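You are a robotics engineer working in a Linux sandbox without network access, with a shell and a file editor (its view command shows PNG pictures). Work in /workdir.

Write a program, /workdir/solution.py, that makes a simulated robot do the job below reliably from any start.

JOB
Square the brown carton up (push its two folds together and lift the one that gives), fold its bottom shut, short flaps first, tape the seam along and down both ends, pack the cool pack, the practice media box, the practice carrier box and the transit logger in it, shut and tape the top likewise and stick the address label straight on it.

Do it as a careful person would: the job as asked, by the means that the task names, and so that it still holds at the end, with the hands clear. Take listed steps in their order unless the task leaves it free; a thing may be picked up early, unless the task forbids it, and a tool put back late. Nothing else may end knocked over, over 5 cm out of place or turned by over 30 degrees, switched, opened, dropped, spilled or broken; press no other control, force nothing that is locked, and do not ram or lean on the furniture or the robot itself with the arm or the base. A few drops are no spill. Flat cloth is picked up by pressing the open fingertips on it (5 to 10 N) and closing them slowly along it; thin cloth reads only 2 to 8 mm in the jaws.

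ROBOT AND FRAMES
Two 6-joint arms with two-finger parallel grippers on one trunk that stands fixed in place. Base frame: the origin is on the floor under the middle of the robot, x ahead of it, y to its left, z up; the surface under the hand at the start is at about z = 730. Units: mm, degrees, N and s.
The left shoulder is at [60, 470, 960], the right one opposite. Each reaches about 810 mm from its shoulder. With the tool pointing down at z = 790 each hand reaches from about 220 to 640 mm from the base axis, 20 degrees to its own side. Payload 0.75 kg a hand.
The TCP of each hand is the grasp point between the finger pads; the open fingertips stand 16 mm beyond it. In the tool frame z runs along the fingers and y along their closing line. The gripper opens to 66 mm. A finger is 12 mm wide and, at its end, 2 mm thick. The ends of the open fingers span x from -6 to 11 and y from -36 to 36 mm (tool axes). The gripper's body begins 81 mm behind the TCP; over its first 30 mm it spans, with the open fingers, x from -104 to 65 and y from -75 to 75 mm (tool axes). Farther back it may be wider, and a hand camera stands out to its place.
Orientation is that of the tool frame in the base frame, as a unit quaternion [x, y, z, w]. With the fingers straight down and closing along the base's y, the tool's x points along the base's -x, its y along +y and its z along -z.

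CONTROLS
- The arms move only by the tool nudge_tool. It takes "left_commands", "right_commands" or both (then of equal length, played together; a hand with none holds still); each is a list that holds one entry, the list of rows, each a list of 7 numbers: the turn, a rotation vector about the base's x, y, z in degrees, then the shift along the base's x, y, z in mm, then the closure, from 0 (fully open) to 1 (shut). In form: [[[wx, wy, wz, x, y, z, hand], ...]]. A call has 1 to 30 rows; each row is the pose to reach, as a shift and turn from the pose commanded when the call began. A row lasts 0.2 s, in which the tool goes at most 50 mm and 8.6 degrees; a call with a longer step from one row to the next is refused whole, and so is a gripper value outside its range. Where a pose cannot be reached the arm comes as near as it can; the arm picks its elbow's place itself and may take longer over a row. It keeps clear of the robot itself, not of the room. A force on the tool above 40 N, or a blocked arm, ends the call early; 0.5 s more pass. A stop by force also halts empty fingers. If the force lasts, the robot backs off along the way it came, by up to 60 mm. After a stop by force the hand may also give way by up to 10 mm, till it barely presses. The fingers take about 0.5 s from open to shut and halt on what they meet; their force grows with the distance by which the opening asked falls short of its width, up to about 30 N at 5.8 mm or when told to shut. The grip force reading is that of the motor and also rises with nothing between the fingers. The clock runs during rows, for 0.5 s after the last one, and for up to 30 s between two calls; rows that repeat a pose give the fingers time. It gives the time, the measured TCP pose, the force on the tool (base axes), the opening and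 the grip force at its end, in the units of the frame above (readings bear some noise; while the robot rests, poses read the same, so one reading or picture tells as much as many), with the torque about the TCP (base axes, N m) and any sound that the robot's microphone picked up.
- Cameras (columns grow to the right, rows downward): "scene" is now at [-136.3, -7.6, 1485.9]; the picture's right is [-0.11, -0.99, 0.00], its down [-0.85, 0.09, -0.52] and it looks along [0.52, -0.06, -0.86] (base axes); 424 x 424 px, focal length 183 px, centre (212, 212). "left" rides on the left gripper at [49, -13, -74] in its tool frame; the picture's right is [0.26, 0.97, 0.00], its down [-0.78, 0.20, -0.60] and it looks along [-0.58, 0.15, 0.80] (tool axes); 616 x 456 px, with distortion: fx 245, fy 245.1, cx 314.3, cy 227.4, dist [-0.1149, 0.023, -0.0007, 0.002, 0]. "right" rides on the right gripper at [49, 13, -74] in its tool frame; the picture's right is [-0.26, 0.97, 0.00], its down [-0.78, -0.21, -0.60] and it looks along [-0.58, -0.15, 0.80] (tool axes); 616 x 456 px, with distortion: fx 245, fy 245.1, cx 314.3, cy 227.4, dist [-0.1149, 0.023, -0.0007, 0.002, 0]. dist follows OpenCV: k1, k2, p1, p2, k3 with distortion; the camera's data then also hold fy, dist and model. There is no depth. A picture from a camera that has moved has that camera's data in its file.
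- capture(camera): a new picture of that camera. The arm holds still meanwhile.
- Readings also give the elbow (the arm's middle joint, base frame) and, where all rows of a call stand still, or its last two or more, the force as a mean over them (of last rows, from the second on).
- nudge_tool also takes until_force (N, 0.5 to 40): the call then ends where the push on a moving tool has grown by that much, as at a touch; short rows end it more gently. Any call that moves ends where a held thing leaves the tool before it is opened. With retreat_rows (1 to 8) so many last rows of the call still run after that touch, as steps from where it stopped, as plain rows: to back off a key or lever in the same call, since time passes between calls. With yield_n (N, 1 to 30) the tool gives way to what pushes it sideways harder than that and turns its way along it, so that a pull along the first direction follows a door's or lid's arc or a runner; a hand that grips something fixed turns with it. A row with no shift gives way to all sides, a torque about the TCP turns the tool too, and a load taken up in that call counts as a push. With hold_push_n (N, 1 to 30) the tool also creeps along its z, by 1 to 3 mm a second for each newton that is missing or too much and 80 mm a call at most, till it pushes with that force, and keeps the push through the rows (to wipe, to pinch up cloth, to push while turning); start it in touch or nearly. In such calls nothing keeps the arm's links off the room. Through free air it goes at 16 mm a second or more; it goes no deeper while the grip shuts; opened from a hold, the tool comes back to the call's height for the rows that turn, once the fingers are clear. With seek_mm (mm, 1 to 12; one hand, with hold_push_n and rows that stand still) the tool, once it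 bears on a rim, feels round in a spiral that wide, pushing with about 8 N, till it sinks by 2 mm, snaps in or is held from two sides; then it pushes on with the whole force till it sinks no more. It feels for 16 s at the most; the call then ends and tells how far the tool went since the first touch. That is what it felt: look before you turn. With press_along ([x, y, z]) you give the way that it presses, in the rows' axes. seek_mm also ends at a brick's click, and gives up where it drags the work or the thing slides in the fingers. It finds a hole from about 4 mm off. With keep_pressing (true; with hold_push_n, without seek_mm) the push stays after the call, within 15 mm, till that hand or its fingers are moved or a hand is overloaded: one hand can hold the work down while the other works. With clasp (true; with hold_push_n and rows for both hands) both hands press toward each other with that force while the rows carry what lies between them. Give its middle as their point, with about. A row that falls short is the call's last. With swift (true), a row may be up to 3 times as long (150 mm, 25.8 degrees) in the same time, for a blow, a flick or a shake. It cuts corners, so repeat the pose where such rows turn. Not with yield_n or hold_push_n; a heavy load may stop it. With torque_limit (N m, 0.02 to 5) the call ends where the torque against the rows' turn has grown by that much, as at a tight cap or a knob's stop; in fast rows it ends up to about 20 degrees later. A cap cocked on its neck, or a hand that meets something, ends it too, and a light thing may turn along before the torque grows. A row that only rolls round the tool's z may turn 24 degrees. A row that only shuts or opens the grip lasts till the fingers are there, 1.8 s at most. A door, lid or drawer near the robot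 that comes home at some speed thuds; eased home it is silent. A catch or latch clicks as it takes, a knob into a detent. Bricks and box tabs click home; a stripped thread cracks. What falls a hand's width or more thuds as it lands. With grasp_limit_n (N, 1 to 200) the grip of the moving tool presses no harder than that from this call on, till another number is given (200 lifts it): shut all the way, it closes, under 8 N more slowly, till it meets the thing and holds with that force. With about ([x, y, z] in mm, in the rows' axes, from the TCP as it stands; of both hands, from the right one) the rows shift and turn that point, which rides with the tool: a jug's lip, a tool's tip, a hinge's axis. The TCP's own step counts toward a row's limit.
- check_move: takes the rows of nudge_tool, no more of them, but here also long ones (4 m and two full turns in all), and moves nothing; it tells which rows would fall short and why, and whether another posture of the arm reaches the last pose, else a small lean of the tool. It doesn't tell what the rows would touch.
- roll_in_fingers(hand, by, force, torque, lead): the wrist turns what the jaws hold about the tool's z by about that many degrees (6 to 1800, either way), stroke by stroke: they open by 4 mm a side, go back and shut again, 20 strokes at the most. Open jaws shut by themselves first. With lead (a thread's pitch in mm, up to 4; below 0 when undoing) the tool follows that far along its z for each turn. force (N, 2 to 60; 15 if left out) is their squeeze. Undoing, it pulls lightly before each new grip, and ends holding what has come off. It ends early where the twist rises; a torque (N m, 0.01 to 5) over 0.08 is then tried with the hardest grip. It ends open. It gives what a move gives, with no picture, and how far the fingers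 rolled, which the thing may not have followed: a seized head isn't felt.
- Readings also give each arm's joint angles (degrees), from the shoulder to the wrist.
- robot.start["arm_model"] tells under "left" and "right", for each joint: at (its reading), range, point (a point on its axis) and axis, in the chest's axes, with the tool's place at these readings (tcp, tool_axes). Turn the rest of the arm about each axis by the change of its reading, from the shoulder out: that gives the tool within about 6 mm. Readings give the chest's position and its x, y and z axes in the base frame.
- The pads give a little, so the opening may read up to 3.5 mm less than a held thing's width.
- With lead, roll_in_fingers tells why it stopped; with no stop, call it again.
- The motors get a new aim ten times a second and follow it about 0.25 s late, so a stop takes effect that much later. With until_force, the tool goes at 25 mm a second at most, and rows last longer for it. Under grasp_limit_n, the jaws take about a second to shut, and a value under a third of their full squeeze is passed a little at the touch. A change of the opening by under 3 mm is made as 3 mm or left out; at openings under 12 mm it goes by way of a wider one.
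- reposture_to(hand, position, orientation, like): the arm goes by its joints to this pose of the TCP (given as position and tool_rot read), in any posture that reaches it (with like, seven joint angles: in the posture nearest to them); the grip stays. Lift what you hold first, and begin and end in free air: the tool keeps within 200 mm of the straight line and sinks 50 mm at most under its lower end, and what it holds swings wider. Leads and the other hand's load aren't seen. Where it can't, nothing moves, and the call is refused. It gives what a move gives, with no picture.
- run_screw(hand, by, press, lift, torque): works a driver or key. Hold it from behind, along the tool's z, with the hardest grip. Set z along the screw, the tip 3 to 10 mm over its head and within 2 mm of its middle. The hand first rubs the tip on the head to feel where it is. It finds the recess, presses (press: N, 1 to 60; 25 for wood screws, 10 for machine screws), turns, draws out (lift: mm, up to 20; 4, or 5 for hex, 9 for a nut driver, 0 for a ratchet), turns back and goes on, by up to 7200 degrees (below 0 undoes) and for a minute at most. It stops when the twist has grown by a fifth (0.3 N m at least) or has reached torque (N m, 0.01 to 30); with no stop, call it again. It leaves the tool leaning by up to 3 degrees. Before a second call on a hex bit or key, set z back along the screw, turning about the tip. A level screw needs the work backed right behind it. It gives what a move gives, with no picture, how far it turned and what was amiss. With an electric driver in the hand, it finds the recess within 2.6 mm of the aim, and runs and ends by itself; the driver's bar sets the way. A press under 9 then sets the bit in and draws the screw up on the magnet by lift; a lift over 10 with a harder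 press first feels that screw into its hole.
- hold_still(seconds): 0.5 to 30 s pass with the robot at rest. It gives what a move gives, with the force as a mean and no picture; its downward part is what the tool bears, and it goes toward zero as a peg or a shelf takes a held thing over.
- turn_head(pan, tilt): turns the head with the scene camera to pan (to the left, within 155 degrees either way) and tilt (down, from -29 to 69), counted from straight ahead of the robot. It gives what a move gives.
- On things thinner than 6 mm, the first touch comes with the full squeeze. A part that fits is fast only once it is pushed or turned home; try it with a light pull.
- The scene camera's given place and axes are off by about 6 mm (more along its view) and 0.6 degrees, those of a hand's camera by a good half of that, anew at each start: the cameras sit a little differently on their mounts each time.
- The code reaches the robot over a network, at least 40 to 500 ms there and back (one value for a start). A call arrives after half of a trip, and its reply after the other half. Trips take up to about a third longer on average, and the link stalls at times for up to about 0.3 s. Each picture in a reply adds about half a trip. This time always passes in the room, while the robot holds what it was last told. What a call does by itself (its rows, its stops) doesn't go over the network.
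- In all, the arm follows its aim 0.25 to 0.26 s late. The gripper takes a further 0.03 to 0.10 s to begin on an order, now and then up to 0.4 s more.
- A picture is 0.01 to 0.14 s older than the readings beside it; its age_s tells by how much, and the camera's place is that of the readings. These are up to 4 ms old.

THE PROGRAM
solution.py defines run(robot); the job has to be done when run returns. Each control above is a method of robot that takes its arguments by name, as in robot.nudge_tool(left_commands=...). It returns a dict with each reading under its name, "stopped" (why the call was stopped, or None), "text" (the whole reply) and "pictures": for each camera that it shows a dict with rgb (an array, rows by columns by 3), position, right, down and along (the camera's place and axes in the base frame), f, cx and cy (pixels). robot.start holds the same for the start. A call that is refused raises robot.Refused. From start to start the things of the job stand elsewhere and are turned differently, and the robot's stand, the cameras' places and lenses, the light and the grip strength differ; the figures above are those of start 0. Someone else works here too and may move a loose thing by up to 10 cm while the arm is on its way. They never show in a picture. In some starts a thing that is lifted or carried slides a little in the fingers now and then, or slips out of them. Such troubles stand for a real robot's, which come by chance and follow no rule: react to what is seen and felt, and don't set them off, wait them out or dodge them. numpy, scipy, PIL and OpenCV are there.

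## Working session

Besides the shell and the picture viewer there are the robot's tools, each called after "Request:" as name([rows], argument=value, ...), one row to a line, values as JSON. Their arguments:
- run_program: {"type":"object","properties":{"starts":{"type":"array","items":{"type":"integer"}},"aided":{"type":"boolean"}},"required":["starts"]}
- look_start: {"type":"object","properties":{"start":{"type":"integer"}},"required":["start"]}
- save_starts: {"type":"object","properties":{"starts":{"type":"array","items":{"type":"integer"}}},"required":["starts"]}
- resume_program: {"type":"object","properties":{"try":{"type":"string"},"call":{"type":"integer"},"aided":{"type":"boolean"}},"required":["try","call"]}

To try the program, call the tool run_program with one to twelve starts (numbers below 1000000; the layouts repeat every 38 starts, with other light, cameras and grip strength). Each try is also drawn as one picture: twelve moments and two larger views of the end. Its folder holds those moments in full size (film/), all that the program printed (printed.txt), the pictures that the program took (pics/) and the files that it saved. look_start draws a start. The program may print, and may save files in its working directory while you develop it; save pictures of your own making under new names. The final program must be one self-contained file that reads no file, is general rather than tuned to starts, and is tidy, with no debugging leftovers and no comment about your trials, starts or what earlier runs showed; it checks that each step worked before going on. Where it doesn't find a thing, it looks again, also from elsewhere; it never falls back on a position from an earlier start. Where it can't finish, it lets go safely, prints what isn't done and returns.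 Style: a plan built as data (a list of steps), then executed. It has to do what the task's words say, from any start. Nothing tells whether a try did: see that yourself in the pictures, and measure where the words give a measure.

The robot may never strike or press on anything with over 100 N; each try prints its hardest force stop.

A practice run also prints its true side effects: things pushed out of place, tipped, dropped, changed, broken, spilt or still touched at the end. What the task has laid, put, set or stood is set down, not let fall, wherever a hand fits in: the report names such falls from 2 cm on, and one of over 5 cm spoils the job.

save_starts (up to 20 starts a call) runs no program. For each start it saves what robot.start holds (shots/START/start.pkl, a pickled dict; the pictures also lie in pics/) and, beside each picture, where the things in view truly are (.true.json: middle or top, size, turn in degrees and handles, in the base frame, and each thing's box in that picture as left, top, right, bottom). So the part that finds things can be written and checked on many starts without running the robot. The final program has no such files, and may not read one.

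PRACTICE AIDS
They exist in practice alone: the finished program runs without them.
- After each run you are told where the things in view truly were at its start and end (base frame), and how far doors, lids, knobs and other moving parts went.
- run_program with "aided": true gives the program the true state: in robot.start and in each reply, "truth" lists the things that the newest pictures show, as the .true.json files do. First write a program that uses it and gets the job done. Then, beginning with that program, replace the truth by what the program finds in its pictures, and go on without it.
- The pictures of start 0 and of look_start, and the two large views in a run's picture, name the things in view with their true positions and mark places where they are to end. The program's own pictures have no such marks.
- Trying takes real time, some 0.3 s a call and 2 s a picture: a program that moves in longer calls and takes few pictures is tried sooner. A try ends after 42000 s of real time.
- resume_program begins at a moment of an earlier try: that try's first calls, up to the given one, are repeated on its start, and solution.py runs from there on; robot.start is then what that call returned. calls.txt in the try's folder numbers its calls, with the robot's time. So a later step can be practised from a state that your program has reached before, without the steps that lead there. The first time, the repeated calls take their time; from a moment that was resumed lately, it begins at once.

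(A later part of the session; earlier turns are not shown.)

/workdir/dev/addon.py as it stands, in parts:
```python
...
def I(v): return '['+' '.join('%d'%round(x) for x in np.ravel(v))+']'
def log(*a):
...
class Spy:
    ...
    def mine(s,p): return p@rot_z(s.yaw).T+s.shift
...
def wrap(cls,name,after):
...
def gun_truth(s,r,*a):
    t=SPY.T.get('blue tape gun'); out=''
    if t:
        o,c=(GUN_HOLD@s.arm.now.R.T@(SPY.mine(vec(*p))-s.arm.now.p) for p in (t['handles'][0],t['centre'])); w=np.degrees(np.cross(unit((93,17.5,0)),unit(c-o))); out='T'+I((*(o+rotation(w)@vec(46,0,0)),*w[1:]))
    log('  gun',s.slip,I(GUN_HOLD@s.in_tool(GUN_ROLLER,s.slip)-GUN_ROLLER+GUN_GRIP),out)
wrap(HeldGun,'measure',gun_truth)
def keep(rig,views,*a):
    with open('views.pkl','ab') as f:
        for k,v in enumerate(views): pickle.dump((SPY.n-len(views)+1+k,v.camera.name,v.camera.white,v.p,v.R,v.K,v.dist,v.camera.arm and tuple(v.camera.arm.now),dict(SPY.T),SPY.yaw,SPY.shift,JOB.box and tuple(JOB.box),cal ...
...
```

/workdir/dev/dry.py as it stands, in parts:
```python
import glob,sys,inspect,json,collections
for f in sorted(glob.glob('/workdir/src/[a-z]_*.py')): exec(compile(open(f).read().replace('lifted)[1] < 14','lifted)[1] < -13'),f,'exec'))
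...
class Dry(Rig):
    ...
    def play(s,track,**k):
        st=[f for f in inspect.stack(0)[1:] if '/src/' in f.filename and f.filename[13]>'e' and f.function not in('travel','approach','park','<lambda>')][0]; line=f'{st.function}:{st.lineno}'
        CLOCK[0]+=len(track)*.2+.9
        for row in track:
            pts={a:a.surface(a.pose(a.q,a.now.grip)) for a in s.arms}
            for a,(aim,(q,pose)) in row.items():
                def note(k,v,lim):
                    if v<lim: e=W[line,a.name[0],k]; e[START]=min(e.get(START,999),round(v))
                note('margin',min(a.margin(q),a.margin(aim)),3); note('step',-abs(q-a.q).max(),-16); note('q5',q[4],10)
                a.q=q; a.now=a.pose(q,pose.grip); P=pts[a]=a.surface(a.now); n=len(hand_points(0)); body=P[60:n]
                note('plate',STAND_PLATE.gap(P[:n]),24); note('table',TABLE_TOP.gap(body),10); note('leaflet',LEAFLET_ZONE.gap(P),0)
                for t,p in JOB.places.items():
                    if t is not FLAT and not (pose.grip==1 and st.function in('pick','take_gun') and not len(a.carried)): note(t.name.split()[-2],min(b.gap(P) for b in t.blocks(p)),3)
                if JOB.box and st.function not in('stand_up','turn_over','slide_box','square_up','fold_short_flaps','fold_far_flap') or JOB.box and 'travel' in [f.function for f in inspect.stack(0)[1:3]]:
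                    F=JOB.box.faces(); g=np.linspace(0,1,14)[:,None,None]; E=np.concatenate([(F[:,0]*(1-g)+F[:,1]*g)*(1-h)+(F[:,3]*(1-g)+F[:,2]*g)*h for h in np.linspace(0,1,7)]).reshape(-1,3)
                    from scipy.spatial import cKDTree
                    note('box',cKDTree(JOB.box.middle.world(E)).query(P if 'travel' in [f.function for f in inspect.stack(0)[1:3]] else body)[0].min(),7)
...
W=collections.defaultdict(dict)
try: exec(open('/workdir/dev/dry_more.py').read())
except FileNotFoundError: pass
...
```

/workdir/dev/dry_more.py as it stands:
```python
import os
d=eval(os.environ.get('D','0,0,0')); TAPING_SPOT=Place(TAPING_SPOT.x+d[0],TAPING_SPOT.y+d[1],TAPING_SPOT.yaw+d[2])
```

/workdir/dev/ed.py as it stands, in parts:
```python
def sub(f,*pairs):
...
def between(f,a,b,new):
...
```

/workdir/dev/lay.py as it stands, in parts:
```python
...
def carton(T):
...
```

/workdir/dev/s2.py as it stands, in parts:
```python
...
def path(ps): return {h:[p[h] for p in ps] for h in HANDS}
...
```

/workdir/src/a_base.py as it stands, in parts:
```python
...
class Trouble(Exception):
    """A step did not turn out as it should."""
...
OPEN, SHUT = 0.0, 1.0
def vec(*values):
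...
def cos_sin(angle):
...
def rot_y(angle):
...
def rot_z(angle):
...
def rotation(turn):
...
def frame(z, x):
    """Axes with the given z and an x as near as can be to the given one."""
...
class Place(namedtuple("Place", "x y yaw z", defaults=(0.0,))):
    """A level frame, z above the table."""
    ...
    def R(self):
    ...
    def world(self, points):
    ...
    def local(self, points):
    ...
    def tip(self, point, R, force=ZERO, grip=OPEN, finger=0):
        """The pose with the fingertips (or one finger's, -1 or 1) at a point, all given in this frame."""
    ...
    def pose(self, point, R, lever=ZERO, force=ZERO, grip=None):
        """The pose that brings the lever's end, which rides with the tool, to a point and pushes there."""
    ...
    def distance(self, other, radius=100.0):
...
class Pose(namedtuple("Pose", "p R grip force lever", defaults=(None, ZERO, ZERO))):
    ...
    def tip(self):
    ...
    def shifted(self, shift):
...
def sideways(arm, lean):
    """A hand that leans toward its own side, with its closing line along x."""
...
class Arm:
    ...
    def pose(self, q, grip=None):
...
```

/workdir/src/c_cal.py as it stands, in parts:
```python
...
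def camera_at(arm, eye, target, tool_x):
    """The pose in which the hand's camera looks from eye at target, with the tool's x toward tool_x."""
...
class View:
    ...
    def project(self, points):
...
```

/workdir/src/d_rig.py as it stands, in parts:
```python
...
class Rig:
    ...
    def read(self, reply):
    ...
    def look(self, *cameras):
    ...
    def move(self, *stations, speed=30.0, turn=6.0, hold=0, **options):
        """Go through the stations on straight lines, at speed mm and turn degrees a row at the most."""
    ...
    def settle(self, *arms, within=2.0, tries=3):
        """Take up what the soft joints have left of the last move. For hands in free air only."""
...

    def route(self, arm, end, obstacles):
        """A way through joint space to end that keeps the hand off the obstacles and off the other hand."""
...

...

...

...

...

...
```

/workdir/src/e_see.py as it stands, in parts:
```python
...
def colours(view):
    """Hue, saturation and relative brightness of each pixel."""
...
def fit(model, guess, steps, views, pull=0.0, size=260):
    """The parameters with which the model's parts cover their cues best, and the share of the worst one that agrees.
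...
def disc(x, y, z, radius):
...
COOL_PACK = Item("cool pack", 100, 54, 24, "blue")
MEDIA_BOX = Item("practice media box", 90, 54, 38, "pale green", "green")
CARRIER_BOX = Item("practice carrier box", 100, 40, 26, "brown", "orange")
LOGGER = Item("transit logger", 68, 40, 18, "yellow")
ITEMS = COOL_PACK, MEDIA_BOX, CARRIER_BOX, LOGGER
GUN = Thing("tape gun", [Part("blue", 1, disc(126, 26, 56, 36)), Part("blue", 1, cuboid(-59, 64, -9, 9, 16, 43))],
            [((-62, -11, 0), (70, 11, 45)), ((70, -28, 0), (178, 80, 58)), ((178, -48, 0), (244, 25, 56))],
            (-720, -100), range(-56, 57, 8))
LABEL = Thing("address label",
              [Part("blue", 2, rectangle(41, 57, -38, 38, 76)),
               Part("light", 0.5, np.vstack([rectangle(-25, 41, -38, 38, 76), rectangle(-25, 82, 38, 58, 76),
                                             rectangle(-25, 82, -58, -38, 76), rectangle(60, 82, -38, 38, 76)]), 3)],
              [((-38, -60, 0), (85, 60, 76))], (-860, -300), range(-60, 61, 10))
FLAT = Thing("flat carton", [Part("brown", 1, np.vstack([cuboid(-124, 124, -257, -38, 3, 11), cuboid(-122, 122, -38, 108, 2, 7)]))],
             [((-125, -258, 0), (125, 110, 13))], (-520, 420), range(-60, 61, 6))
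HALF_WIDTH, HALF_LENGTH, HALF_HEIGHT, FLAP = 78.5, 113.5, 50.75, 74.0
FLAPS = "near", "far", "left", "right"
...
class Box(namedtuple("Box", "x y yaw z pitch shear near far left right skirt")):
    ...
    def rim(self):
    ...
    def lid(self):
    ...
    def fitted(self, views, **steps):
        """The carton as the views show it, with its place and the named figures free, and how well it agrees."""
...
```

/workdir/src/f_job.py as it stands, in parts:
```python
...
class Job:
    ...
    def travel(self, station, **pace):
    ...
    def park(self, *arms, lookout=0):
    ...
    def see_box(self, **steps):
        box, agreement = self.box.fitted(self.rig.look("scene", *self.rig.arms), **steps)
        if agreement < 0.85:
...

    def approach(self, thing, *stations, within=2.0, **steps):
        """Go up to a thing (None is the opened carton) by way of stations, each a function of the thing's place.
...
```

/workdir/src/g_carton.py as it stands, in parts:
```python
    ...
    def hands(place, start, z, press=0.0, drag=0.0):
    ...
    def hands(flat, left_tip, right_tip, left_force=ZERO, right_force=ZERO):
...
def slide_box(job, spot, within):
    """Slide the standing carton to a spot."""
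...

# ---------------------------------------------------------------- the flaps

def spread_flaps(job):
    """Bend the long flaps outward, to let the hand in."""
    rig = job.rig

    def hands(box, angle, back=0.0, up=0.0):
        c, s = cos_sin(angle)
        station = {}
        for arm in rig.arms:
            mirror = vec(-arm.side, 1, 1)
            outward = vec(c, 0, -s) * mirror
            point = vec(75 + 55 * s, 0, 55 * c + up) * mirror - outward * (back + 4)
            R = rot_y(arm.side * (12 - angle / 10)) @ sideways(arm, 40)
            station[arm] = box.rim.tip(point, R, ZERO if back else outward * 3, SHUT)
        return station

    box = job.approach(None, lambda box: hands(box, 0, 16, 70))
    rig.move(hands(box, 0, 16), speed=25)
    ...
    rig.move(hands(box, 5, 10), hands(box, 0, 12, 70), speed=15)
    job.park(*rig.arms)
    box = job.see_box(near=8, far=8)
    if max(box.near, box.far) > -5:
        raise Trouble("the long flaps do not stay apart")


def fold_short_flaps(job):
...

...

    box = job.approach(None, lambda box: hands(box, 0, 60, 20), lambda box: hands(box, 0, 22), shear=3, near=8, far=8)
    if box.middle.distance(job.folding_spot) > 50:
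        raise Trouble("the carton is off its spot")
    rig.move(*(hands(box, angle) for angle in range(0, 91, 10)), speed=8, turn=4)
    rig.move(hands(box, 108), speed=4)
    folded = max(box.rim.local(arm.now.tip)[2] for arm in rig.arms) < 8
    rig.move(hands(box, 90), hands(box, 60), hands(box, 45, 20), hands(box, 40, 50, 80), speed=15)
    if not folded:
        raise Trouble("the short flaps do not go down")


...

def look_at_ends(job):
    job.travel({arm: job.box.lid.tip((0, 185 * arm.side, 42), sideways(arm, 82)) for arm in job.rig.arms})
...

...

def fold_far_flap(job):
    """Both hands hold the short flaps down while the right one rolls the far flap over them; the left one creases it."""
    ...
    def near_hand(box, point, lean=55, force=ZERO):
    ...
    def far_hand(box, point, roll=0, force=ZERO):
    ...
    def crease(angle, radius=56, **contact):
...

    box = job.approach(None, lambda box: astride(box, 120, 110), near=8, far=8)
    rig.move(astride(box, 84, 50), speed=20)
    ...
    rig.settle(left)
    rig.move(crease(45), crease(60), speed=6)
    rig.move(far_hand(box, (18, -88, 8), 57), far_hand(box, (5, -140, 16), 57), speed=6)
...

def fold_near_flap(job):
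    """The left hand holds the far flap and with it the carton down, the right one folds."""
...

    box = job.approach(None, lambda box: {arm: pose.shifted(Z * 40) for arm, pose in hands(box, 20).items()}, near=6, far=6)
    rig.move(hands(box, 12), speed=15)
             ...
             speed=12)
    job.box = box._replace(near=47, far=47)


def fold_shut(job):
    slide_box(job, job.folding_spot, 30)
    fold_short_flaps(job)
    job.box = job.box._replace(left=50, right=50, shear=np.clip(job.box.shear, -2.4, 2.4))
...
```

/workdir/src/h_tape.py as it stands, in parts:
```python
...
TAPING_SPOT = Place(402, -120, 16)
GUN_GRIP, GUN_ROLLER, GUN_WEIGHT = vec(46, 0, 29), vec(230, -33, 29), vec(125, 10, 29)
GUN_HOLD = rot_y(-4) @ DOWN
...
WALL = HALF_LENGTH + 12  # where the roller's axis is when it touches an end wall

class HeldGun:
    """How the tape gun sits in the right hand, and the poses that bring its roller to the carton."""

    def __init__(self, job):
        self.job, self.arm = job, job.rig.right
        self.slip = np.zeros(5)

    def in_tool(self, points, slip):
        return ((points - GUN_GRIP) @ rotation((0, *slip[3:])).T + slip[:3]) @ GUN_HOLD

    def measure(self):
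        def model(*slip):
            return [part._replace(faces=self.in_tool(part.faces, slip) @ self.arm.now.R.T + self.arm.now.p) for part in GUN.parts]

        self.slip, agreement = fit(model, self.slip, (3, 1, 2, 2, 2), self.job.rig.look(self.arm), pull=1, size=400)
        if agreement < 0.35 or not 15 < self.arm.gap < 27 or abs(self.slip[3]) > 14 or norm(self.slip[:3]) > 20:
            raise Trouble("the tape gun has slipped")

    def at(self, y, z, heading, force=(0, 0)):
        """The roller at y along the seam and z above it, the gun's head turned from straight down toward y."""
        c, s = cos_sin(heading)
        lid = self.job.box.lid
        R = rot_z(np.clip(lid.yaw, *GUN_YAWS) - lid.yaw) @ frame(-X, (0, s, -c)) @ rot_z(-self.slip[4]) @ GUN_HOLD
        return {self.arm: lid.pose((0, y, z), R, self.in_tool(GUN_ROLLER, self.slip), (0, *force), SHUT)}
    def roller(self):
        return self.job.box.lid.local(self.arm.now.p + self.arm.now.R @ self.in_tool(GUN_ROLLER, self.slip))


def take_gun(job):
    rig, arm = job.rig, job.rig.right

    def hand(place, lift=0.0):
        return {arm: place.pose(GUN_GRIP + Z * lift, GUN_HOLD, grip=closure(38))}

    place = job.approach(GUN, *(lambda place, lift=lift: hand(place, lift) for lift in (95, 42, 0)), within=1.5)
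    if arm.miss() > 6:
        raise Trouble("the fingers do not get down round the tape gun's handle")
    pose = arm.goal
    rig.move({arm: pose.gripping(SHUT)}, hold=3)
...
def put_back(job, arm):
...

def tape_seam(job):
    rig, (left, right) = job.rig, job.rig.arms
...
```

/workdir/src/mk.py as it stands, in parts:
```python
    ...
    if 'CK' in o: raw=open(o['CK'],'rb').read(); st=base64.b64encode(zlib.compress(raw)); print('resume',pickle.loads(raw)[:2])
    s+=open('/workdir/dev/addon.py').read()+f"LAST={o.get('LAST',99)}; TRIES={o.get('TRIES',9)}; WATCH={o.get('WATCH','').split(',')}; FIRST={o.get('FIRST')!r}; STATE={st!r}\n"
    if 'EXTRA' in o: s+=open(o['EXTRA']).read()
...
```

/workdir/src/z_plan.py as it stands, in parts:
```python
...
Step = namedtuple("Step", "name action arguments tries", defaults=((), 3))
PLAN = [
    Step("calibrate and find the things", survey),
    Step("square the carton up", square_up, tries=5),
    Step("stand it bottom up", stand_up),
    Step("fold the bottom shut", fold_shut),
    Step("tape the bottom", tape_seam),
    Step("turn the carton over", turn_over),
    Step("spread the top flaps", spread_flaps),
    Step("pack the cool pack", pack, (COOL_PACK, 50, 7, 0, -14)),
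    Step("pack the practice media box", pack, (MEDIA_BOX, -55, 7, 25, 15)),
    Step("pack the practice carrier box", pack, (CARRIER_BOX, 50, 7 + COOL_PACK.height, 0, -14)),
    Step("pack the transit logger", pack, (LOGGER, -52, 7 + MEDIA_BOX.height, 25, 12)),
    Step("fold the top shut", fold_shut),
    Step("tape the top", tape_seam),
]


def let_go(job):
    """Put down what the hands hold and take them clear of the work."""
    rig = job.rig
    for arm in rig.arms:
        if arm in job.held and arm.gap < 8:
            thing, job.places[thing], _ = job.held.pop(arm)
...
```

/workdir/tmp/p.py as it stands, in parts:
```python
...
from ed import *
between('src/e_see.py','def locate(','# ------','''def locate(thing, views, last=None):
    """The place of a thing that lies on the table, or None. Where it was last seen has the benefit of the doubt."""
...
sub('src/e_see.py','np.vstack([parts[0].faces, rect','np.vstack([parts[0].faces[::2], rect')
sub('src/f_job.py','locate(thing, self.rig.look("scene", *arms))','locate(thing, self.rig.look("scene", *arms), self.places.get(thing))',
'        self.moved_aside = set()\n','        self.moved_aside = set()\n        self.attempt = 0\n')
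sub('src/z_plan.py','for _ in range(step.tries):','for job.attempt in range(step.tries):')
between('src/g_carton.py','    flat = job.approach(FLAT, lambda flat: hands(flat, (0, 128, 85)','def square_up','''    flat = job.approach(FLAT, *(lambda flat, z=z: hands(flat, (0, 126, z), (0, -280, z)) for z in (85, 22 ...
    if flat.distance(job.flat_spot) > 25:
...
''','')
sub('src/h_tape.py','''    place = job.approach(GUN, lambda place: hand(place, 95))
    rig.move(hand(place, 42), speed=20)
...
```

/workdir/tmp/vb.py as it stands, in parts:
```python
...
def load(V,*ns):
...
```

```bash
cd /workdir && cat > tmp/e.py <<'E'
import sys; sys.path.insert(0,'/workdir/dev')
from ed import *
sub('src/d_rig.py','    def route(self','''    def bear_down(self, arm):
        """Press harder till the hand is as low as it should be. Gives what it still lacks."""
        for _ in range(3):
            lack = arm.now.p[2] - arm.goal.p[2]
            if lack > 3.5:
                self.move({arm: arm.goal._replace(force=arm.goal.force - Z * min(0.5 * lack, 2.5))})
        return arm.now.p[2] - arm.goal.p[2]

    def route(self''')
sub('src/f_job.py','self.rig.look("scene", *self.rig.arms), **steps)','self.rig.look("scene", *(set(self.rig.arms) - set(self.held))), **steps)')
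sub('src/f_job.py','*(set(self.rig.arms) - set(self.held))','*(arm for arm in self.rig.arms if arm not in self.held)')
sub('src/e_see.py','disc(126, 26, 56, 36)','disc(126, 26.5, 55, 36)')
between('src/g_carton.py','# ---------------------------------------------------------------- the flaps','def spread_flaps','''# ---------------------------------------------------------------- the flaps

LOCKING = 19  # from this fold on, a long flap keeps the short ones down


def inspect(job):
    """Look at the carton from both ends. Flaps are taken to be folded no farther than the pictures prove."""
    job.travel({arm: job.box.lid.tip((0, 185 * arm.side, 55), sideways(arm, 80)) for arm in job.rig.arms})
    views, free = job.rig.look("scene", *job.rig.arms), dict.fromkeys(FLAPS, 24)
    box, agreement = job.box.fitted(views, **free)
    if agreement < 0.9:
        raise Trouble("the carton does not stand as it should")
    least, _ = box._replace(near=min(box.near, 0), far=min(box.far, 0)).fitted(views, x=0, y=0, yaw=0, near=16, far=16)
    job.box = box._replace(**{flap: min(getattr(box, flap), getattr(least, flap), 90) for flap in FLAPS})
    return views


''')
between('src/g_carton.py','def look_at_ends','def fold_far_flap','')
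sub('src/g_carton.py','''    job.park(*rig.arms)
    box = job.see_box(near=8, far=8)
    if max(box.near, box.far) > -5:''','''    job.box = box._replace(near=-14, far=-14)
    inspect(job)
    if max(job.box.near, job.box.far) > -6:''','ZERO if back else outward * 3','ZERO if back else outward * 4.5',
'''    folded = max(box.rim.local(arm.now.tip)[2] for arm in rig.arms) < 8
''','','''    if not folded:
        raise Trouble("the short flaps do not go down")''','''    job.box = box._replace(left=50, right=50, shear=np.clip(box.shear, -2.4, 2.4))
    inspect(job)
    if min(job.box.left, job.box.right) < 33:
        raise Trouble("the short flaps do not stay folded")''',
'''    box = job.approach(None, lambda box: hands(box, 0, 60, 20)''','''    slide_box(job, job.folding_spot, 30)
    box = job.approach(None, lambda box: hands(box, 0, 60, 20)''','''    if box.middle.distance(job.folding_spot) > 50:
        raise Trouble("the carton is off its spot")
''','',
'''    box = job.approach(None, lambda box: astride(box, 120, 110), near=8, far=8)''','''    if job.box.far > LOCKING:
        return
    slide_box(job, job.folding_spot, 35)
    box = job.approach(None, lambda box: astride(box, 120, 110), near=8, far=8)''',
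'''    box = job.approach(None, lambda box: {arm: pose.shifted(Z * 40)''','''    slide_box(job, job.folding_spot, 40)
    box = job.approach(None, lambda box: {arm: pose.shifted(Z * 40)''')
between('src/g_carton.py','    rig.move(crease(45), crease(60)','def fold_near_flap','''    rig.move(crease(45), crease(60, press=1.5), speed=6)
    rig.bear_down(left)
    rig.move(*(far_hand(box, (x, -86, -8), roll, (0, 0, -1)) for x, roll in ((20, 40), (18, 18))), turn=4)
    rig.move(far_hand(box, (14, -90, 8), 18), far_hand(box, (5, -140, 16), 18), speed=6)
    rig.move({**crease(75, 54, press=2), **far_hand(box, (5, -160, 25), 18)}, crease(90, 52, press=5), speed=6)
    rig.move(crease(70, 54), crease(45, off=5), near_hand(box, (5, 45, 90), 25), speed=12)
    job.box = box._replace(far=47, left=88, right=88)
    inspect(job)
    if job.box.far <= LOCKING:
        raise Trouble("the far flap does not stay over the short ones")


''')
between('src/g_carton.py','    job.box = box._replace(near=47, far=47)',None,'''    job.box = box._replace(near=47, far=47)
    inspect(job)
    if min(job.box.near, job.box.far) < 38:
        raise Trouble("the long flaps spring back too far")
''')
between('src/h_tape.py','class HeldGun','    def at(self','''class HeldGun:
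    """How the tape gun sits in the right hand, and the poses that bring its roller to the carton."""

    def __init__(self, job):
        self.job, self.arm = job, job.rig.right
        self.slip = (0.0, 0.0)

    def in_tool(self, points, slip):
        return (points - GUN_GRIP) @ rotation((0, *slip)).T @ GUN_HOLD

    def measure(self):
        """See by the roll's hub how far the gun has turned in the fingers."""
        def model(*slip):
            return [hub._replace(faces=self.in_tool(hub.faces, slip) @ self.arm.now.R.T + self.arm.now.p)]

        hub = GUN.parts[0]
        (pitch, yaw), agreement = fit(model, self.slip, (3, 1), self.job.rig.look(self.arm), pull=2, size=400)
        self.slip = pitch, np.clip(yaw, -1.5, 1.5)
        if agreement < 0.3 or not 15 < self.arm.gap < 27 or abs(pitch) > 12:
            raise Trouble("the tape gun has slipped")

''')
sub('src/h_tape.py',' @ rot_z(-self.slip[4]) @ GUN_HOLD',' @ GUN_HOLD','''self.in_tool(GUN_ROLLER, self.slip))


def take_gun''','''self.in_tool(GUN_ROLLER, self.slip))

    def roll(self, *marks):
        """Roll along the top by way of marks (y, heading). The pressure is reckoned anew from the height felt at each."""
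        for y, heading in marks:
            _, felt, z = self.roller()
            z = np.clip(z, 6, 20)
            self.job.rig.move(self.at(y, z, heading, (1.5, -9)), speed=5, turn=2)
            if self.roller()[1] < (felt + y) / 2 - 6:
                raise Trouble("the roller is caught")


def take_gun''')
between('src/h_tape.py','def tape_seam',None,'''def bare_spots(box, views):
    """The spots along the seam and down both ends where the card shows no stronger colour than beside them."""
    scene, left, right = views
    spots = [(scene, y, 0) for y in range(-102, 103, 12)]
    spots += [(view, side * HALF_LENGTH, -depth) for view, side in ((left, 1), (right, -1)) for depth in (12, 22, 32, 40)]

    def saturation(view, xs, y, z):
        pixels = view.project(box.lid.world([(side * x, y, z) for x in xs for side in (1, -1)]))
        return np.median(cv2.remap(colours(view)[1], pixels[None].astype(np.float32), None, cv2.INTER_LINEAR))

    return [(y, z) for view, y, z in spots if saturation(view, (8, 12, 16), y, z) < 1.2 * saturation(view, (33, 38, 43), y, z)]


def tape_seam(job):
    """The left hand holds the flaps shut while the right one runs the gun up one end, along the seam and down the other."""
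    rig, (left, right) = job.rig, job.rig.arms

    def astride(box, z, press=0.0):
        middle = FLAP / 2 * (cos_sin(box.near)[1] - cos_sin(box.far)[1]) * min(z / 50, 1)
        return {left: box.lid.tip((middle, 70, z), rot_z(-8) @ sideways(left, 28), -Z * press)}

    def on_far_flap(z, press=0.0):
        return {left: job.box.lid.tip((60, 92, z), rot_z(-42) @ sideways(left, 68), -Z * press, SHUT)}

    slide_box(job, TAPING_SPOT, 12)
    job.park(right)
    box = job.approach(None, lambda box: astride(box, 95))
    rig.move(astride(box, 62), speed=20)
    rig.settle(left, tries=2)
    rig.move(astride(box, 0, 10), speed=6)
    job.box = box._replace(**dict.fromkeys(FLAPS, 90))
    job.see_box()
    gun = take_gun(job)
    job.travel(gun.at(-145, 55, 3), speed=14, turn=3.5)
    gun.measure()
    job.see_box()

    rig.move(gun.at(-WALL - 16, -52, 3), speed=12, turn=3)
    rig.settle(right, within=3, tries=2)
    rig.move(gun.at(2 - WALL, -52, 3, (8, 0)), speed=3)
    rig.move(gun.at(2 - WALL, -6, 3, (8, 0)), speed=4)
    rig.move(gun.at(-WALL - 3, 10, 3, (3, 1)), gun.at(-WALL, 26, 3), gun.at(-101, 26, 3), speed=5)
    gun.measure()
    rig.move(gun.at(-101, 24, 3), speed=5)
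    rig.settle(right, tries=2)
    rig.move(gun.at(-101, 12, 3, (0.5, -8)), speed=3)
    gun.roll((-100, 3), (-65, 0), (-25, -5))

    rig.move(astride(job.box, 45), speed=6)
    rig.move(on_far_flap(35), speed=15)
    rig.settle(left, tries=2)
    rig.move(on_far_flap(0, 12), speed=5)
    job.see_box()
    gun.roll((-24, -5), (20, -10), (60, -15), (88, -24), (111, -32))
    rig.move(gun.at(118, 20, -36), gun.at(WALL + 10, 18, -46), gun.at(WALL + 10, 0, -56), speed=4, turn=2)
    gun.measure()
    rig.move(gun.at(WALL + 8, -2, -56), speed=4)
    rig.settle(right, tries=2)
    rig.move(gun.at(WALL - 6, -2, -56, (-7, 0)), speed=3)
    for z in (-20, -40, -62):
        rig.move(gun.at(WALL - 6, z, -56, (-7, -1)), speed=4)
    for heading, out in ((-41, -6), (-34, -5), (-27, -2)):
        rig.move(gun.at(WALL + out, -62, heading, (-7, 0)), speed=3, turn=2)
    rig.move(gun.at(WALL + 14, -55, -38), gun.at(WALL + 14, 45, -38), gun.at(0, 70, -10), gun.at(-145, 60, 3), speed=14, turn=3)
    rig.move(on_far_flap(50), speed=8)
    put_back(job, right)
    views = inspect(job)
    if bare_spots(job.box, views):
        raise Trouble("the tape has gaps")
''')
between('src/z_plan.py','PLAN = [','def let_go','''PLAN = [
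    Step("calibrate and find the things", survey),
    Step("square the carton up", square_up, tries=5),
    Step("stand it bottom up", stand_up),
    Step("fold the short bottom flaps", fold_short_flaps),
    Step("fold the far bottom flap", fold_far_flap),
    Step("fold the near bottom flap", fold_near_flap),
    Step("tape the bottom", tape_seam),
    Step("turn the carton over", turn_over),
    Step("spread the top flaps", spread_flaps),
    Step("pack the cool pack", pack, (COOL_PACK, 50, 7, 0, -14)),
    Step("pack the practice media box", pack, (MEDIA_BOX, -55, 7, 25, 15)),
    Step("pack the practice carrier box", pack, (CARRIER_BOX, 50, 7 + COOL_PACK.height, 0, -14)),
    Step("pack the transit logger", pack, (LOGGER, -52, 7 + MEDIA_BOX.height, 25, 12)),
    Step("fold the short top flaps", fold_short_flaps),
    Step("fold the far top flap", fold_far_flap),
    Step("fold the near top flap", fold_near_flap),
    Step("tape the top", tape_seam),
]


''')
sub('dev/addon.py',"log('  gun',s.slip,","log('  gun',vec(*s.slip),","wrap(HeldGun,'measure',gun_truth)","""wrap(HeldGun,'measure',gun_truth)
_bare=bare_spots
def bare_spots(*a): r=_bare(*a); log('  bare',r); return r""")
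open('/workdir/dev/dry_more.py','a').write('''
bare_spots=lambda *a:[]
''')
sub('dev/dry.py','import glob,sys,inspect,json','import inspect as INS\nimport glob,sys,json')
s=open('/workdir/dev/dry.py').read().replace('inspect.stack','INS.stack'); open('/workdir/dev/dry.py','w').write(s)
E
python3 tmp/e.py; python3 dev/dry.py "[3,8]"
cat > dev/x_label.py <<'E'
def label_test(job):
    rig,(left,right)=job.rig,job.rig.arms; P=job.places[LABEL]
    hd,pit=(-90,50) if P.x<300 else (-60,30) if P.x>410 else (-90,25)
    def R_(pit,roll=0): return rot_y(-roll)@frame(rot_z(hd)@rot_y(pit)@X,X)
    def hand(P,back=0,up=0,pit=pit,roll=0,g=.5,z=76): return {right:P.tip(vec(-45,22,z+up)-rot_z(hd)@X*back,R_(pit,roll),grip=g)}
    def see(tag,F,*c):
        rig.look('scene',*c); t=SPY.T.get('address label')
        log('#',tag,SPY.n,I(F.local(right.now.tip)),'%.1f'%right.gap,t and (I(F.local(SPY.mine(vec(*t['centre'])))),round(t['yaw']+90-F.yaw),t['tilt'],t['foot_top_z']))
    P=job.approach(LABEL,lambda P:hand(P,45,45),lambda P:hand(P,40)); see('pre',P,right)
    rig.move(hand(P),speed=5); rig.settle(right); see('at',P,right)
    rig.move(hand(P,up=4,g=1),hold=4); see('shut',P,right)
    rig.move(hand(P,up=40,g=1),speed=6); see('40',P,right)
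    rig.move(hand(P,up=120,g=1),speed=8); see('up',P,right)
    F=Place(*job.places[FLAT].world((0,-120,0))[:2],106,12)
    job.travel(hand(F,up=130,g=1,z=0),speed=20,turn=4)
    job.travel({left:camera_at(left,F.world((120,-90,130)),F.world((0,0,90)),Z)}); see('over',F,right,left)
    rig.move(hand(F,up=130,g=1,z=0,pit=10,roll=0),turn=3); see('pit10',F,right,left)
    rig.move(hand(F,up=130,g=1,z=0,pit=10,roll=35),turn=3); see('roll35',F,right,left)
    rig.move(hand(F,up=130,g=1,z=0,pit=45,roll=20),turn=3); see('pit45',F,right,left)
    rig.move({left:camera_at(left,F.world((130,-70,120)),F.world((0,0,20)),Z)})
    for up in (90,65,45,25,6): rig.move(hand(F,up=up,g=1,z=0,pit=45,roll=20*min(1,up/45)),speed=5); see(up,F,left)
    def L(x,y,z,f=0): return {left:F.tip((x,y,z),rot_z(-100)@sideways(left,40),-Z*f,SHUT)}
    rig.move(L(15,0,40)); rig.move(L(15,0,0,8),speed=5); see('pressed',F,left)
    rig.move(hand(F,up=12,g=.75,z=0,pit=45),hold=2); see('open',F,right)
    rig.move(hand(F,back=50,up=14,g=.75,z=0,pit=45),speed=4); see('out',F,right)
    rig.move(L(15,0,40),speed=6); see('free',F,right,left)
PLAN[1:]=[Step('label',label_test)]
E
python3 src/mk.py dev TRIES=1 EXTRA=dev/x_label.py
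```

```text
3 770; 8 807; 
turn_over:180 r tape 3:2 8:2 n2
turn_over:183 r tape 3:2 8:2 n2
spread_flaps:228 l box 3:7 8:7 n2
spread_flaps:228 r box 3:7 8:7 n2
inspect:200 l box 8:2 3:3 n2
inspect:200 r box 3:2 8:2 n2
set_down:177 l box 3:4 8:4 n2
set_down:180 l box 3:4 8:4 n2
slide_box:162 r tape 3:2 8:2 n2
slide_box:163 r tape 3:2 8:2 n2
```

Request:
run_program(starts=[3,8,14], aided=true)

```text
start 3: the program ran to its end; ended at 109 s after 55 calls; force stops 0; side effects: none; picture: runs/091_start3/film.png
truly, at the start (base frame, mm): brown carton middle [420.0, -15.0, 732.0], turned -90.0 degrees; cool pack middle [367.0, 174.0, 742.0], turned 162.0 degrees; brown carton inside top [375.0, -15.0, 808.0], turned -90.0 degrees; practice media box middle [363.0, 392.0, 749.0], turned -106.0 degrees; practice carrier box middle [549.0, 256.0, 743.0], turned -108.0 degrees; transit logger middle [432.0, 276.0, 739.0], turned 107.0 degrees; address label middle [375.0, -535.0, 806.0], turned -90.0 degrees; brown carton back bottom flap middle [331.0, -165.0, 741.0], turned to 0.0 degrees (shut 90.0, open 0.0); brown carton back wall middle [420.0, -165.0, 741.0], turned to 178.0 degrees (shut 90.0, open 0.0); brown carton front bottom flap middle [331.0, -15.0, 732.0], turned to 0.0 degrees (shut 90.0, open 0.0); brown carton left bottom flap middle [335.0, 20.0, 738.0], turned to 0.0 degrees (shut 90.0, open 0.0); brown carton left wall middle [420.0, 20.0, 738.0], turned to 2.0 degrees (shut 90.0, open 0.0); brown carton back top flap middle [509.0, -165.0, 741.0], turned to 0.0 degrees (shut 90.0, open 0.0); brown carton front top flap middle [509.0, -15.0, 732.0], turned to 0.0 degrees (shut 90.0, open 0.0); brown carton left top flap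 middle [505.0, 20.0, 738.0], turned to 0.0 degrees (shut 90.0, open 0.0); blue tape gun middle [444.0, -391.0, 759.0], turned 10.0 degrees
truly, at the end (base frame, mm): brown carton middle [420.0, -15.0, 732.0], turned -90.0 degrees; cool pack middle [367.0, 174.0, 742.0], turned 162.0 degrees; brown carton inside top [375.0, -15.0, 808.0], turned -90.0 degrees; practice media box middle [363.0, 392.0, 749.0], turned -106.0 degrees; practice carrier box middle [549.0, 256.0, 743.0], turned -108.0 degrees; transit logger middle [432.0, 276.0, 739.0], turned 107.0 degrees; address label middle [375.0, -535.0, 806.0], turned -90.0 degrees; label feeder middle [401.0, -535.0, 767.0], turned -90.0 degrees; blue tape gun middle [444.0, -391.0, 759.0], turned 10.0 degrees; brown carton right bottom flap middle [335.0, -200.0, 734.0], turned to -0.0 degrees (shut 90.0, open 0.0); brown carton right wall middle [420.0, -200.0, 734.0], turned to 2.0 degrees (shut 90.0, open 0.0); brown carton back bottom flap middle [331.0, -165.0, 741.0], turned to 0.0 degrees (shut 90.0, open 0.0); brown carton back wall middle [420.0, -165.0, 741.0], turned to 178.0 degrees (shut 90.0, open 0.0); brown carton right top flap middle [505.0, -200.0, 734.0], turned to -0.0 degrees (shut 90.0, open 0.0); brown carton back top flap middle [509.0, -165.0, 741.0], turned to 0.0 degrees (shut 90.0, open 0.0); brown carton left bottom flap middle [335.0, 20.0, 738.0], turned to 0.0 degrees (shut 90.0, open 0.0)
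truly, parts that move: brown carton back bottom flap turns from 90 (shut) to 0 (open) degrees: 0 at the start, 0 to 0 on the way, 0 at the end; brown carton back wall turns from 90 (shut) to 0 (open) degrees: 178 at the start, 178 to 178 on the way, 178 at the end; brown carton front bottom flap turns from 90 (shut) to 0 (open) degrees: 0 at the start, 0 to 0 on the way, 0 at the end; brown carton left bottom flap turns from 90 (shut) to 0 (open) degrees: 0 at the start, 0 to 0 on the way, 0 at the end; brown carton left wall turns from 90 (shut) to 0 (open) degrees: 2 at the start, 2 to 2 on the way, 2 at the end; brown carton back top flap turns from 90 (shut) to 0 (open) degrees: 0 at the start, 0 to 0 on the way, 0 at the end; brown carton front top flap turns from 90 (shut) to 0 (open) degrees: 0 at the start, 0 to 0 on the way, 0 at the end; brown carton left top flap turns from 90 (shut) to 0 (open) degrees: 0 at the start, 0 to 0 on the way, 0 at the end
label: things keep moving
GAVE UP at 1

start 8: the program ran to its end; ended at 62 s after 45 calls; force stops 0; side effects: none; picture: runs/091_start8/film.png
truly, at the start (base frame, mm): brown carton middle [291.0, 33.0, 732.0], turned -81.0 degrees; cool pack middle [427.0, 391.0, 742.0], turned 11.0 degrees; brown carton inside top [247.0, 26.0, 808.0], turned -81.0 degrees; practice media box middle [261.0, 434.0, 749.0], turned 133.0 degrees; practice carrier box middle [345.0, 239.0, 743.0], turned 42.0 degrees; transit logger middle [484.0, 134.0, 739.0], turned -47.0 degrees; address label middle [268.0, -507.0, 806.0], turned -110.0 degrees; brown carton back wall middle [315.0, -115.0, 741.0], turned to 178.0 degrees (shut 90.0, open 0.0); brown carton back top flap middle [403.0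, -101.0, 741.0], turned to 0.0 degrees (shut 90.0, open 0.0); brown carton front top flap middle [379.0, 47.0, 732.0], turned to 0.0 degrees (shut 90.0, open 0.0); brown carton left wall middle [286.0, 67.0, 738.0], turned to 2.0 degrees (shut 90.0, open 0.0); brown carton left top flap middle [369.0, 81.0, 738.0], turned to 0.0 degrees (shut 90.0, open 0.0); brown carton back bottom flap middle [228.0, -129.0, 741.0], turned to 0.0 degrees (shut 90.0, open 0.0); brown carton front bottom flap middle [204.0, 18.0, 732.0], turned to 0.0 degrees (shut 90.0, open 0.0); brown carton left bottom flap middle [202.0, 54.0, 738.0], turned to 0.0 degrees (shut 90.0, open 0.0); blue tape gun middle [436.0, -337.0, 759.0], turned 1.0 degrees
truly, at the end (base frame, mm): brown carton middle [291.0, 33.0, 732.0], turned -81.0 degrees; cool pack middle [427.0, 391.0, 742.0], turned 11.0 degrees; brown carton inside top [247.0, 26.0, 808.0], turned -81.0 degrees; practice media box middle [261.0, 434.0, 749.0], turned 133.0 degrees; practice carrier box middle [345.0, 239.0, 743.0], turned 42.0 degrees; transit logger middle [484.0, 134.0, 739.0], turned -47.0 degrees; address label middle [268.0, -507.0, 806.0], turned -110.0 degrees; label feeder middle [292.0, -516.0, 767.0], turned -110.0 degrees; blue tape gun middle [436.0, -337.0, 759.0], turned 1.0 degrees; brown carton left top flap middle [369.0, 81.0, 738.0], turned to 0.0 degrees (shut 90.0, open 0.0); brown carton left wall middle [286.0, 67.0, 738.0], turned to 2.0 degrees (shut 90.0, open 0.0); brown carton right wall middle [321.0, -150.0, 734.0], turned to 2.0 degrees (shut 90.0, open 0.0); brown carton right bottom flap middle [237.0, -163.0, 734.0], turned to -0.0 degrees (shut 90.0, open 0.0); brown carton front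 top flap middle [379.0, 47.0, 732.0], turned to 0.0 degrees (shut 90.0, open 0.0); brown carton right top flap middle [405.0, -136.0, 734.0], turned to -0.0 degrees (shut 90.0, open 0.0); brown carton left bottom flap middle [202.0, 54.0, 738.0], turned to 0.0 degrees (shut 90.0, open 0.0)
truly, parts that move: brown carton back wall turns from 90 (shut) to 0 (open) degrees: 178 at the start, 178 to 178 on the way, 178 at the end; brown carton back top flap turns from 90 (shut) to 0 (open) degrees: 0 at the start, 0 to 0 on the way, 0 at the end; brown carton front top flap turns from 90 (shut) to 0 (open) degrees: 0 at the start, 0 to 0 on the way, 0 at the end; brown carton left wall turns from 90 (shut) to 0 (open) degrees: 2 at the start, 2 to 2 on the way, 2 at the end; brown carton left top flap turns from 90 (shut) to 0 (open) degrees: 0 at the start, 0 to 0 on the way, 0 at the end; brown carton back bottom flap turns from 90 (shut) to 0 (open) degrees: 0 at the start, 0 to 0 on the way, 0 at the end; brown carton front bottom flap turns from 90 (shut) to 0 (open) degrees: 0 at the start, 0 to 0 on the way, 0 at the end; brown carton left bottom flap turns from 90 (shut) to 0 (open) degrees: 0 at the start, 0 to 0 on the way, 0 at the end
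calibrate and find the things: the cool pack is not to be seen
GAVE UP at 0

start 14: the program ran to its end; ended at 185 s after 105 calls; force stops 0; side effects: none; picture: runs/091_start14/film.png
truly, at the start (base frame, mm): brown carton middle [463.0, -82.0, 732.0], turned -86.0 degrees; cool pack middle [310.0, 312.0, 742.0], turned -128.0 degrees; brown carton inside top [418.0, -85.0, 808.0], turned -86.0 degrees; practice media box middle [458.0, 332.0, 749.0], turned -142.0 degrees; practice carrier box middle [512.0, 125.0, 743.0], turned -79.0 degrees; transit logger middle [331.0, 84.0, 739.0], turned 100.0 degrees; address label middle [426.0, -641.0, 806.0], turned -54.0 degrees; brown carton front bottom flap middle [374.0, -88.0, 732.0], turned to 0.0 degrees (shut 90.0, open 0.0); brown carton left bottom flap middle [376.0, -52.0, 738.0], turned to 0.0 degrees (shut 90.0, open 0.0); brown carton back bottom flap middle [384.0, -237.0, 741.0], turned to 0.0 degrees (shut 90.0, open 0.0); brown carton left wall middle [461.0, -47.0, 738.0], turned to 2.0 degrees (shut 90.0, open 0.0); brown carton back wall middle [473.0, -231.0, 741.0], turned to 178.0 degrees (shut 90.0, open 0.0); brown carton left top flap middle [545.0, -41.0, 738.0], turned to 0.0 degrees (shut 90.0, open 0.0); brown carton front top flap middle [552.0, -76.0, 732.0], turned to 0.0 degrees (shut 90.0, open 0.0); brown carton back top flap middle [561.0, -226.0, 741.0], turned to 0.0 degrees (shut 90.0, open 0.0); blue tape gun middle [437.0, -417.0, 759.0], turned 10.0 degrees
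truly, at the end (base frame, mm): brown carton middle [463.0, -82.0, 732.0], turned -86.0 degrees; cool pack middle [310.0, 312.0, 742.0], turned -128.0 degrees; brown carton inside top [418.0, -85.0, 808.0], turned -86.0 degrees; practice media box middle [458.0, 332.0, 749.0], turned -142.0 degrees; practice carrier box middle [512.0, 125.0, 743.0], turned -79.0 degrees; transit logger middle [331.0, 84.0, 739.0], turned 100.0 degrees; address label middle [426.0, -641.0, 806.0], turned -54.0 degrees; blue tape gun middle [437.0, -417.0, 759.0], turned 10.0 degrees; label feeder middle [447.0, -626.0, 767.0], turned -54.0 degrees; brown carton right bottom flap middle [390.0, -272.0, 734.0], turned to -0.0 degrees (shut 90.0, open 0.0); brown carton back bottom flap middle [384.0, -237.0, 741.0], turned to 0.0 degrees (shut 90.0, open 0.0); brown carton back wall middle [473.0, -231.0, 741.0], turned to 178.0 degrees (shut 90.0, open 0.0); brown carton right top flap middle [560.0, -261.0, 734.0], turned to -0.0 degrees (shut 90.0, open 0.0); brown carton back top flap middle [561.0, -226.0, 741.0], turned to 0.0 degrees (shut 90.0, open 0.0)
truly, parts that move: brown carton front bottom flap turns from 90 (shut) to 0 (open) degrees: 0 at the start, 0 to 0 on the way, 0 at the end; brown carton left bottom flap turns from 90 (shut) to 0 (open) degrees: 0 at the start, 0 to 0 on the way, 0 at the end; brown carton back bottom flap turns from 90 (shut) to 0 (open) degrees: 0 at the start, 0 to 0 on the way, 0 at the end; brown carton left wall turns from 90 (shut) to 0 (open) degrees: 2 at the start, 2 to 2 on the way, 2 at the end; brown carton back wall turns from 90 (shut) to 0 (open) degrees: 178 at the start, 178 to 178 on the way, 178 at the end; brown carton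 left top flap turns from 90 (shut) to 0 (open) degrees: 0 at the start, 0 to 0 on the way, 0 at the end; brown carton front top flap turns from 90 (shut) to 0 (open) degrees: 0 at the start, 0 to 0 on the way, 0 at the end; brown carton back top flap turns from 90 (shut) to 0 (open) degrees: 0 at the start, 0 to 0 on the way, 0 at the end
label: things keep moving
GAVE UP at 1
```

```bash
cd /workdir && for s in 3 8 14; do echo -- $s; grep -E "^#|find|STOP|SHORT|!!" runs/091_start$s/log.txt | sed "s/[(),']//g; s/\.0//g" | cut -c1-150; done
```

```text
-- 3
== 0 calibrate and find the things call 0 clock 0 11:02:15
  find address label [188 -827 61] T[373 -537 0 76 0]
  find address label [371 -535 0] T[373 -537 0 76 0]
  find address label [190 -828 57] T[373 -537 0 76 0]
  find address label [371 -535 0] T[373 -537 0 76 0]
  find address label [191 -821 65] T[373 -537 0 76 0]
!! things keep moving
-- 8
== 0 calibrate and find the things call 0 clock 0 11:02:16
  find flat carton [176 23 -100] T[291 33 9 2 0]
!! the cool pack is not to be seen
-- 14
== 0 calibrate and find the things call 0 clock 0 11:02:11
  find address label [426 -643 37] T[426 -645 36 76 0]
  find address label [425 -643 34] T[426 -645 36 76 0]
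  find address label [426 -642 35] T[426 -645 36 76 0]
  find address label [425 -644 36] T[426 -645 36 76 0]
  find address label [426 -643 36] T[426 -645 36 76 0]
  find address label [426 -643 36] T[426 -645 36 76 0]
  find address label [426 -642 36] T[426 -645 36 76 0]
  find address label [426 -642 36] T[426 -645 36 76 0]
  find address label [426 -643 34] T[426 -645 36 76 0]
  find address label [424 -643 36] T[426 -645 36 76 0]
!! things keep moving
```

```bash
cd /workdir && dev/lg.sh 091_start14 "== 1" 8; dev/lg.sh 091_start8 "== 0" 14 | tail -7; python3 - <<'E'
exec(open('/workdir/tmp/vb.py').read())
rows=[]
for run,who,k in (('091_start8','survey',14),('091_start3','label_test',0)):
    V=views(run); ns=[n for n,v in V.items() if v.who[0]==who][k:k+(3 if k else 2)]; vs=load(V,*ns)
    print([(n,V[n].camera.name,V[n].camera.white) for n in ns], [v.camera.white for v in list(V.values())[-2:]])
    rows.append(np.hstack([cv2.resize(v.rgb,(int(v.rgb.shape[1]*330/v.rgb.shape[0]),330),interpolation=cv2.INTER_AREA) for v in vs]))
rows[1]=np.pad(rows[1],((0,0),(0,rows[0].shape[1]-rows[1].shape[1]),(0,0)))
Image.fromarray(np.vstack(rows)).save('tmp/m.png')
E
```

```text
== 1 label call 26 clock 46 11:03:44
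28t 741 l[356 357 252]e[0 0 0] r[334 -630 117]e[0 2 -4]g33
 find address label [426 -643 37] T[426 -645 36 76 0]
31m 741 r[342 -636 76]e[2 0 0]g33
34m 741 r[336 -631 121]e[1 0 0]g33
36t 741 r[409 -359 269]e[-1 1 0]
39t 741 r[363 -619 226]e[0 -1 -1]
 find address label [425 -643 34]
15t 924 l[379 324 461]e[-2 0 2] r[458 -399 512]e[0 1 3]
18t 924 l[432 332 517]e[1 1 -2] r[314 -257 381]e[-2 -1 3]
22t 928 l[355 365 252]e[0 0 1] r[354 -474 249]e[0 0 -1]
27m 938 l[357 361 251]e[0 0 0] r[362 -474 252]e[0 0 0]
28t 938 l[413 257 274]e[-1 1 1]
 find flat carton [176 23 -100] T[291 33 9 2 0]
36t 938 l[384 512 228]e[1 1 1]
[(23, 'scene', None), (24, 'left', None), (25, 'right', None)] [array([191., 186., 173.]), array([255., 255., 255.])]
[(28, 'scene', array([161., 163., 166.])), (29, 'right', array([149., 154., 159.]))] [array([161., 163., 166.]), array([149., 154., 159.])]
```

View /workdir/tmp/m.png

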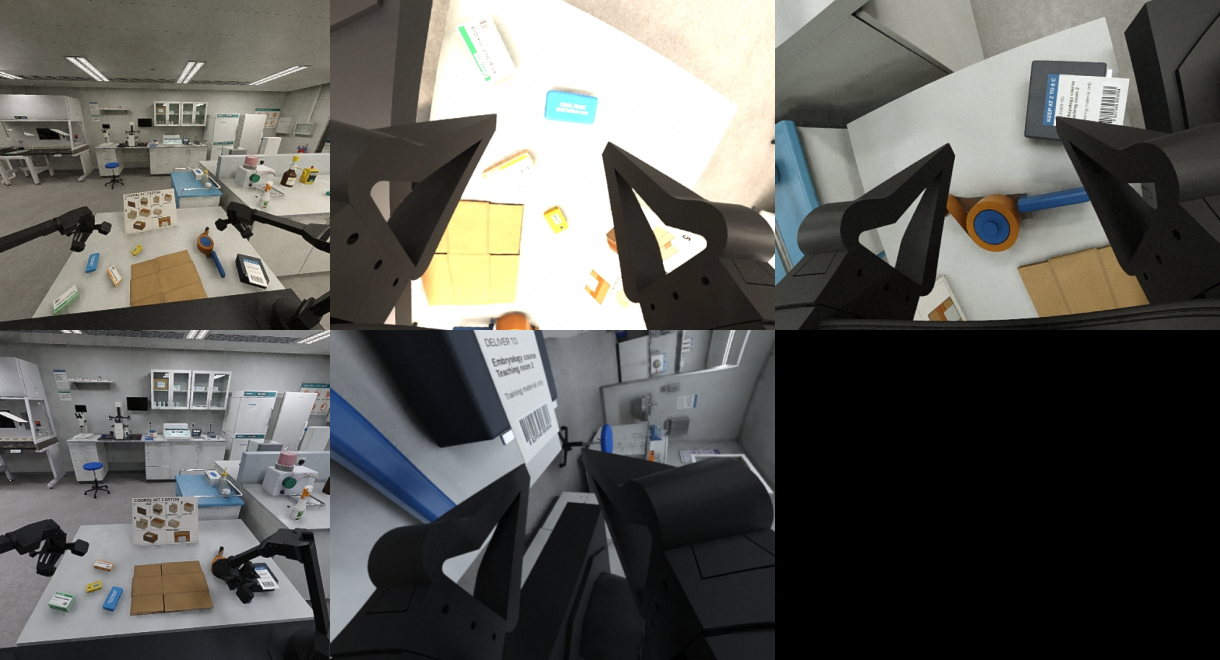

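```bash
cd /workdir && python3 - <<'E'
import glob,numpy as np
from PIL import Image
def st(f):
    a=np.array(Image.open(f).convert('RGB')); return '%d/%d'%(a.mean(),np.percentile(a.min(2),90))
for r in ('091_start8','091_start3'):
  for c in ('left','right','scene'): print(r,c,*[st(f) for f in sorted(glob.glob(f'/workdir/runs/{r}/pics/*_{c}.png'))[:13]])
for s in range(20): print(s,*[st(f) for f in sorted(glob.glob(f'/workdir/shots/{s}/pics/*.png'))],end=' | ')
E
```

```text
091_start8 left 190/255 183/255 178/255 186/255 182/255 180/255 187/255 188/255 170/255 167/255 170/255 170/255 170/255
091_start8 right 103/184 101/179 99/182 96/178 108/195 93/176 108/205 98/183 100/186
091_start8 scene 97/150 110/165 110/165 110/165 110/165 110/164 111/164 110/165
091_start3 left 88/155 85/151 91/155 92/158 93/160 103/176 90/153 92/156 83/151
091_start3 right 84/151 80/143 92/159 98/167 93/162 88/155 100/175 82/149 85/166 67/143 76/125 81/153 63/136
091_start3 scene 79/151 114/168 113/168 117/169 113/168 112/168 117/169 113/168 113/168
0 102/167 108/188 97/158 | 1 87/167 101/189 93/165 | 2 96/167 95/158 86/153 | 3 88/155 84/151 79/151 | 4 108/175 92/163 83/139 | 5 89/142 98/171 80/126 | 6 83/144 84/155 73/126 | 7 103/189 121/200 105/175 | 8 190/255 103/184 97/150 | 9 91/153 117/204 89/147 | 10 88/164 84/153 116/202 | 11 95/168 76/130 102/167 | 12 88/149 102/177 84/150 | 13 91/148 56/103 77/137 | 14 88/162 100/170 91/161 | 15 95/158 98/163 93/153 | 16 103/176 82/148 97/166 | 17 99/168 103/168 94/153 | 18 92/159 94/169 107/170 | 19 97/179 121/209 99/158 | 
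```

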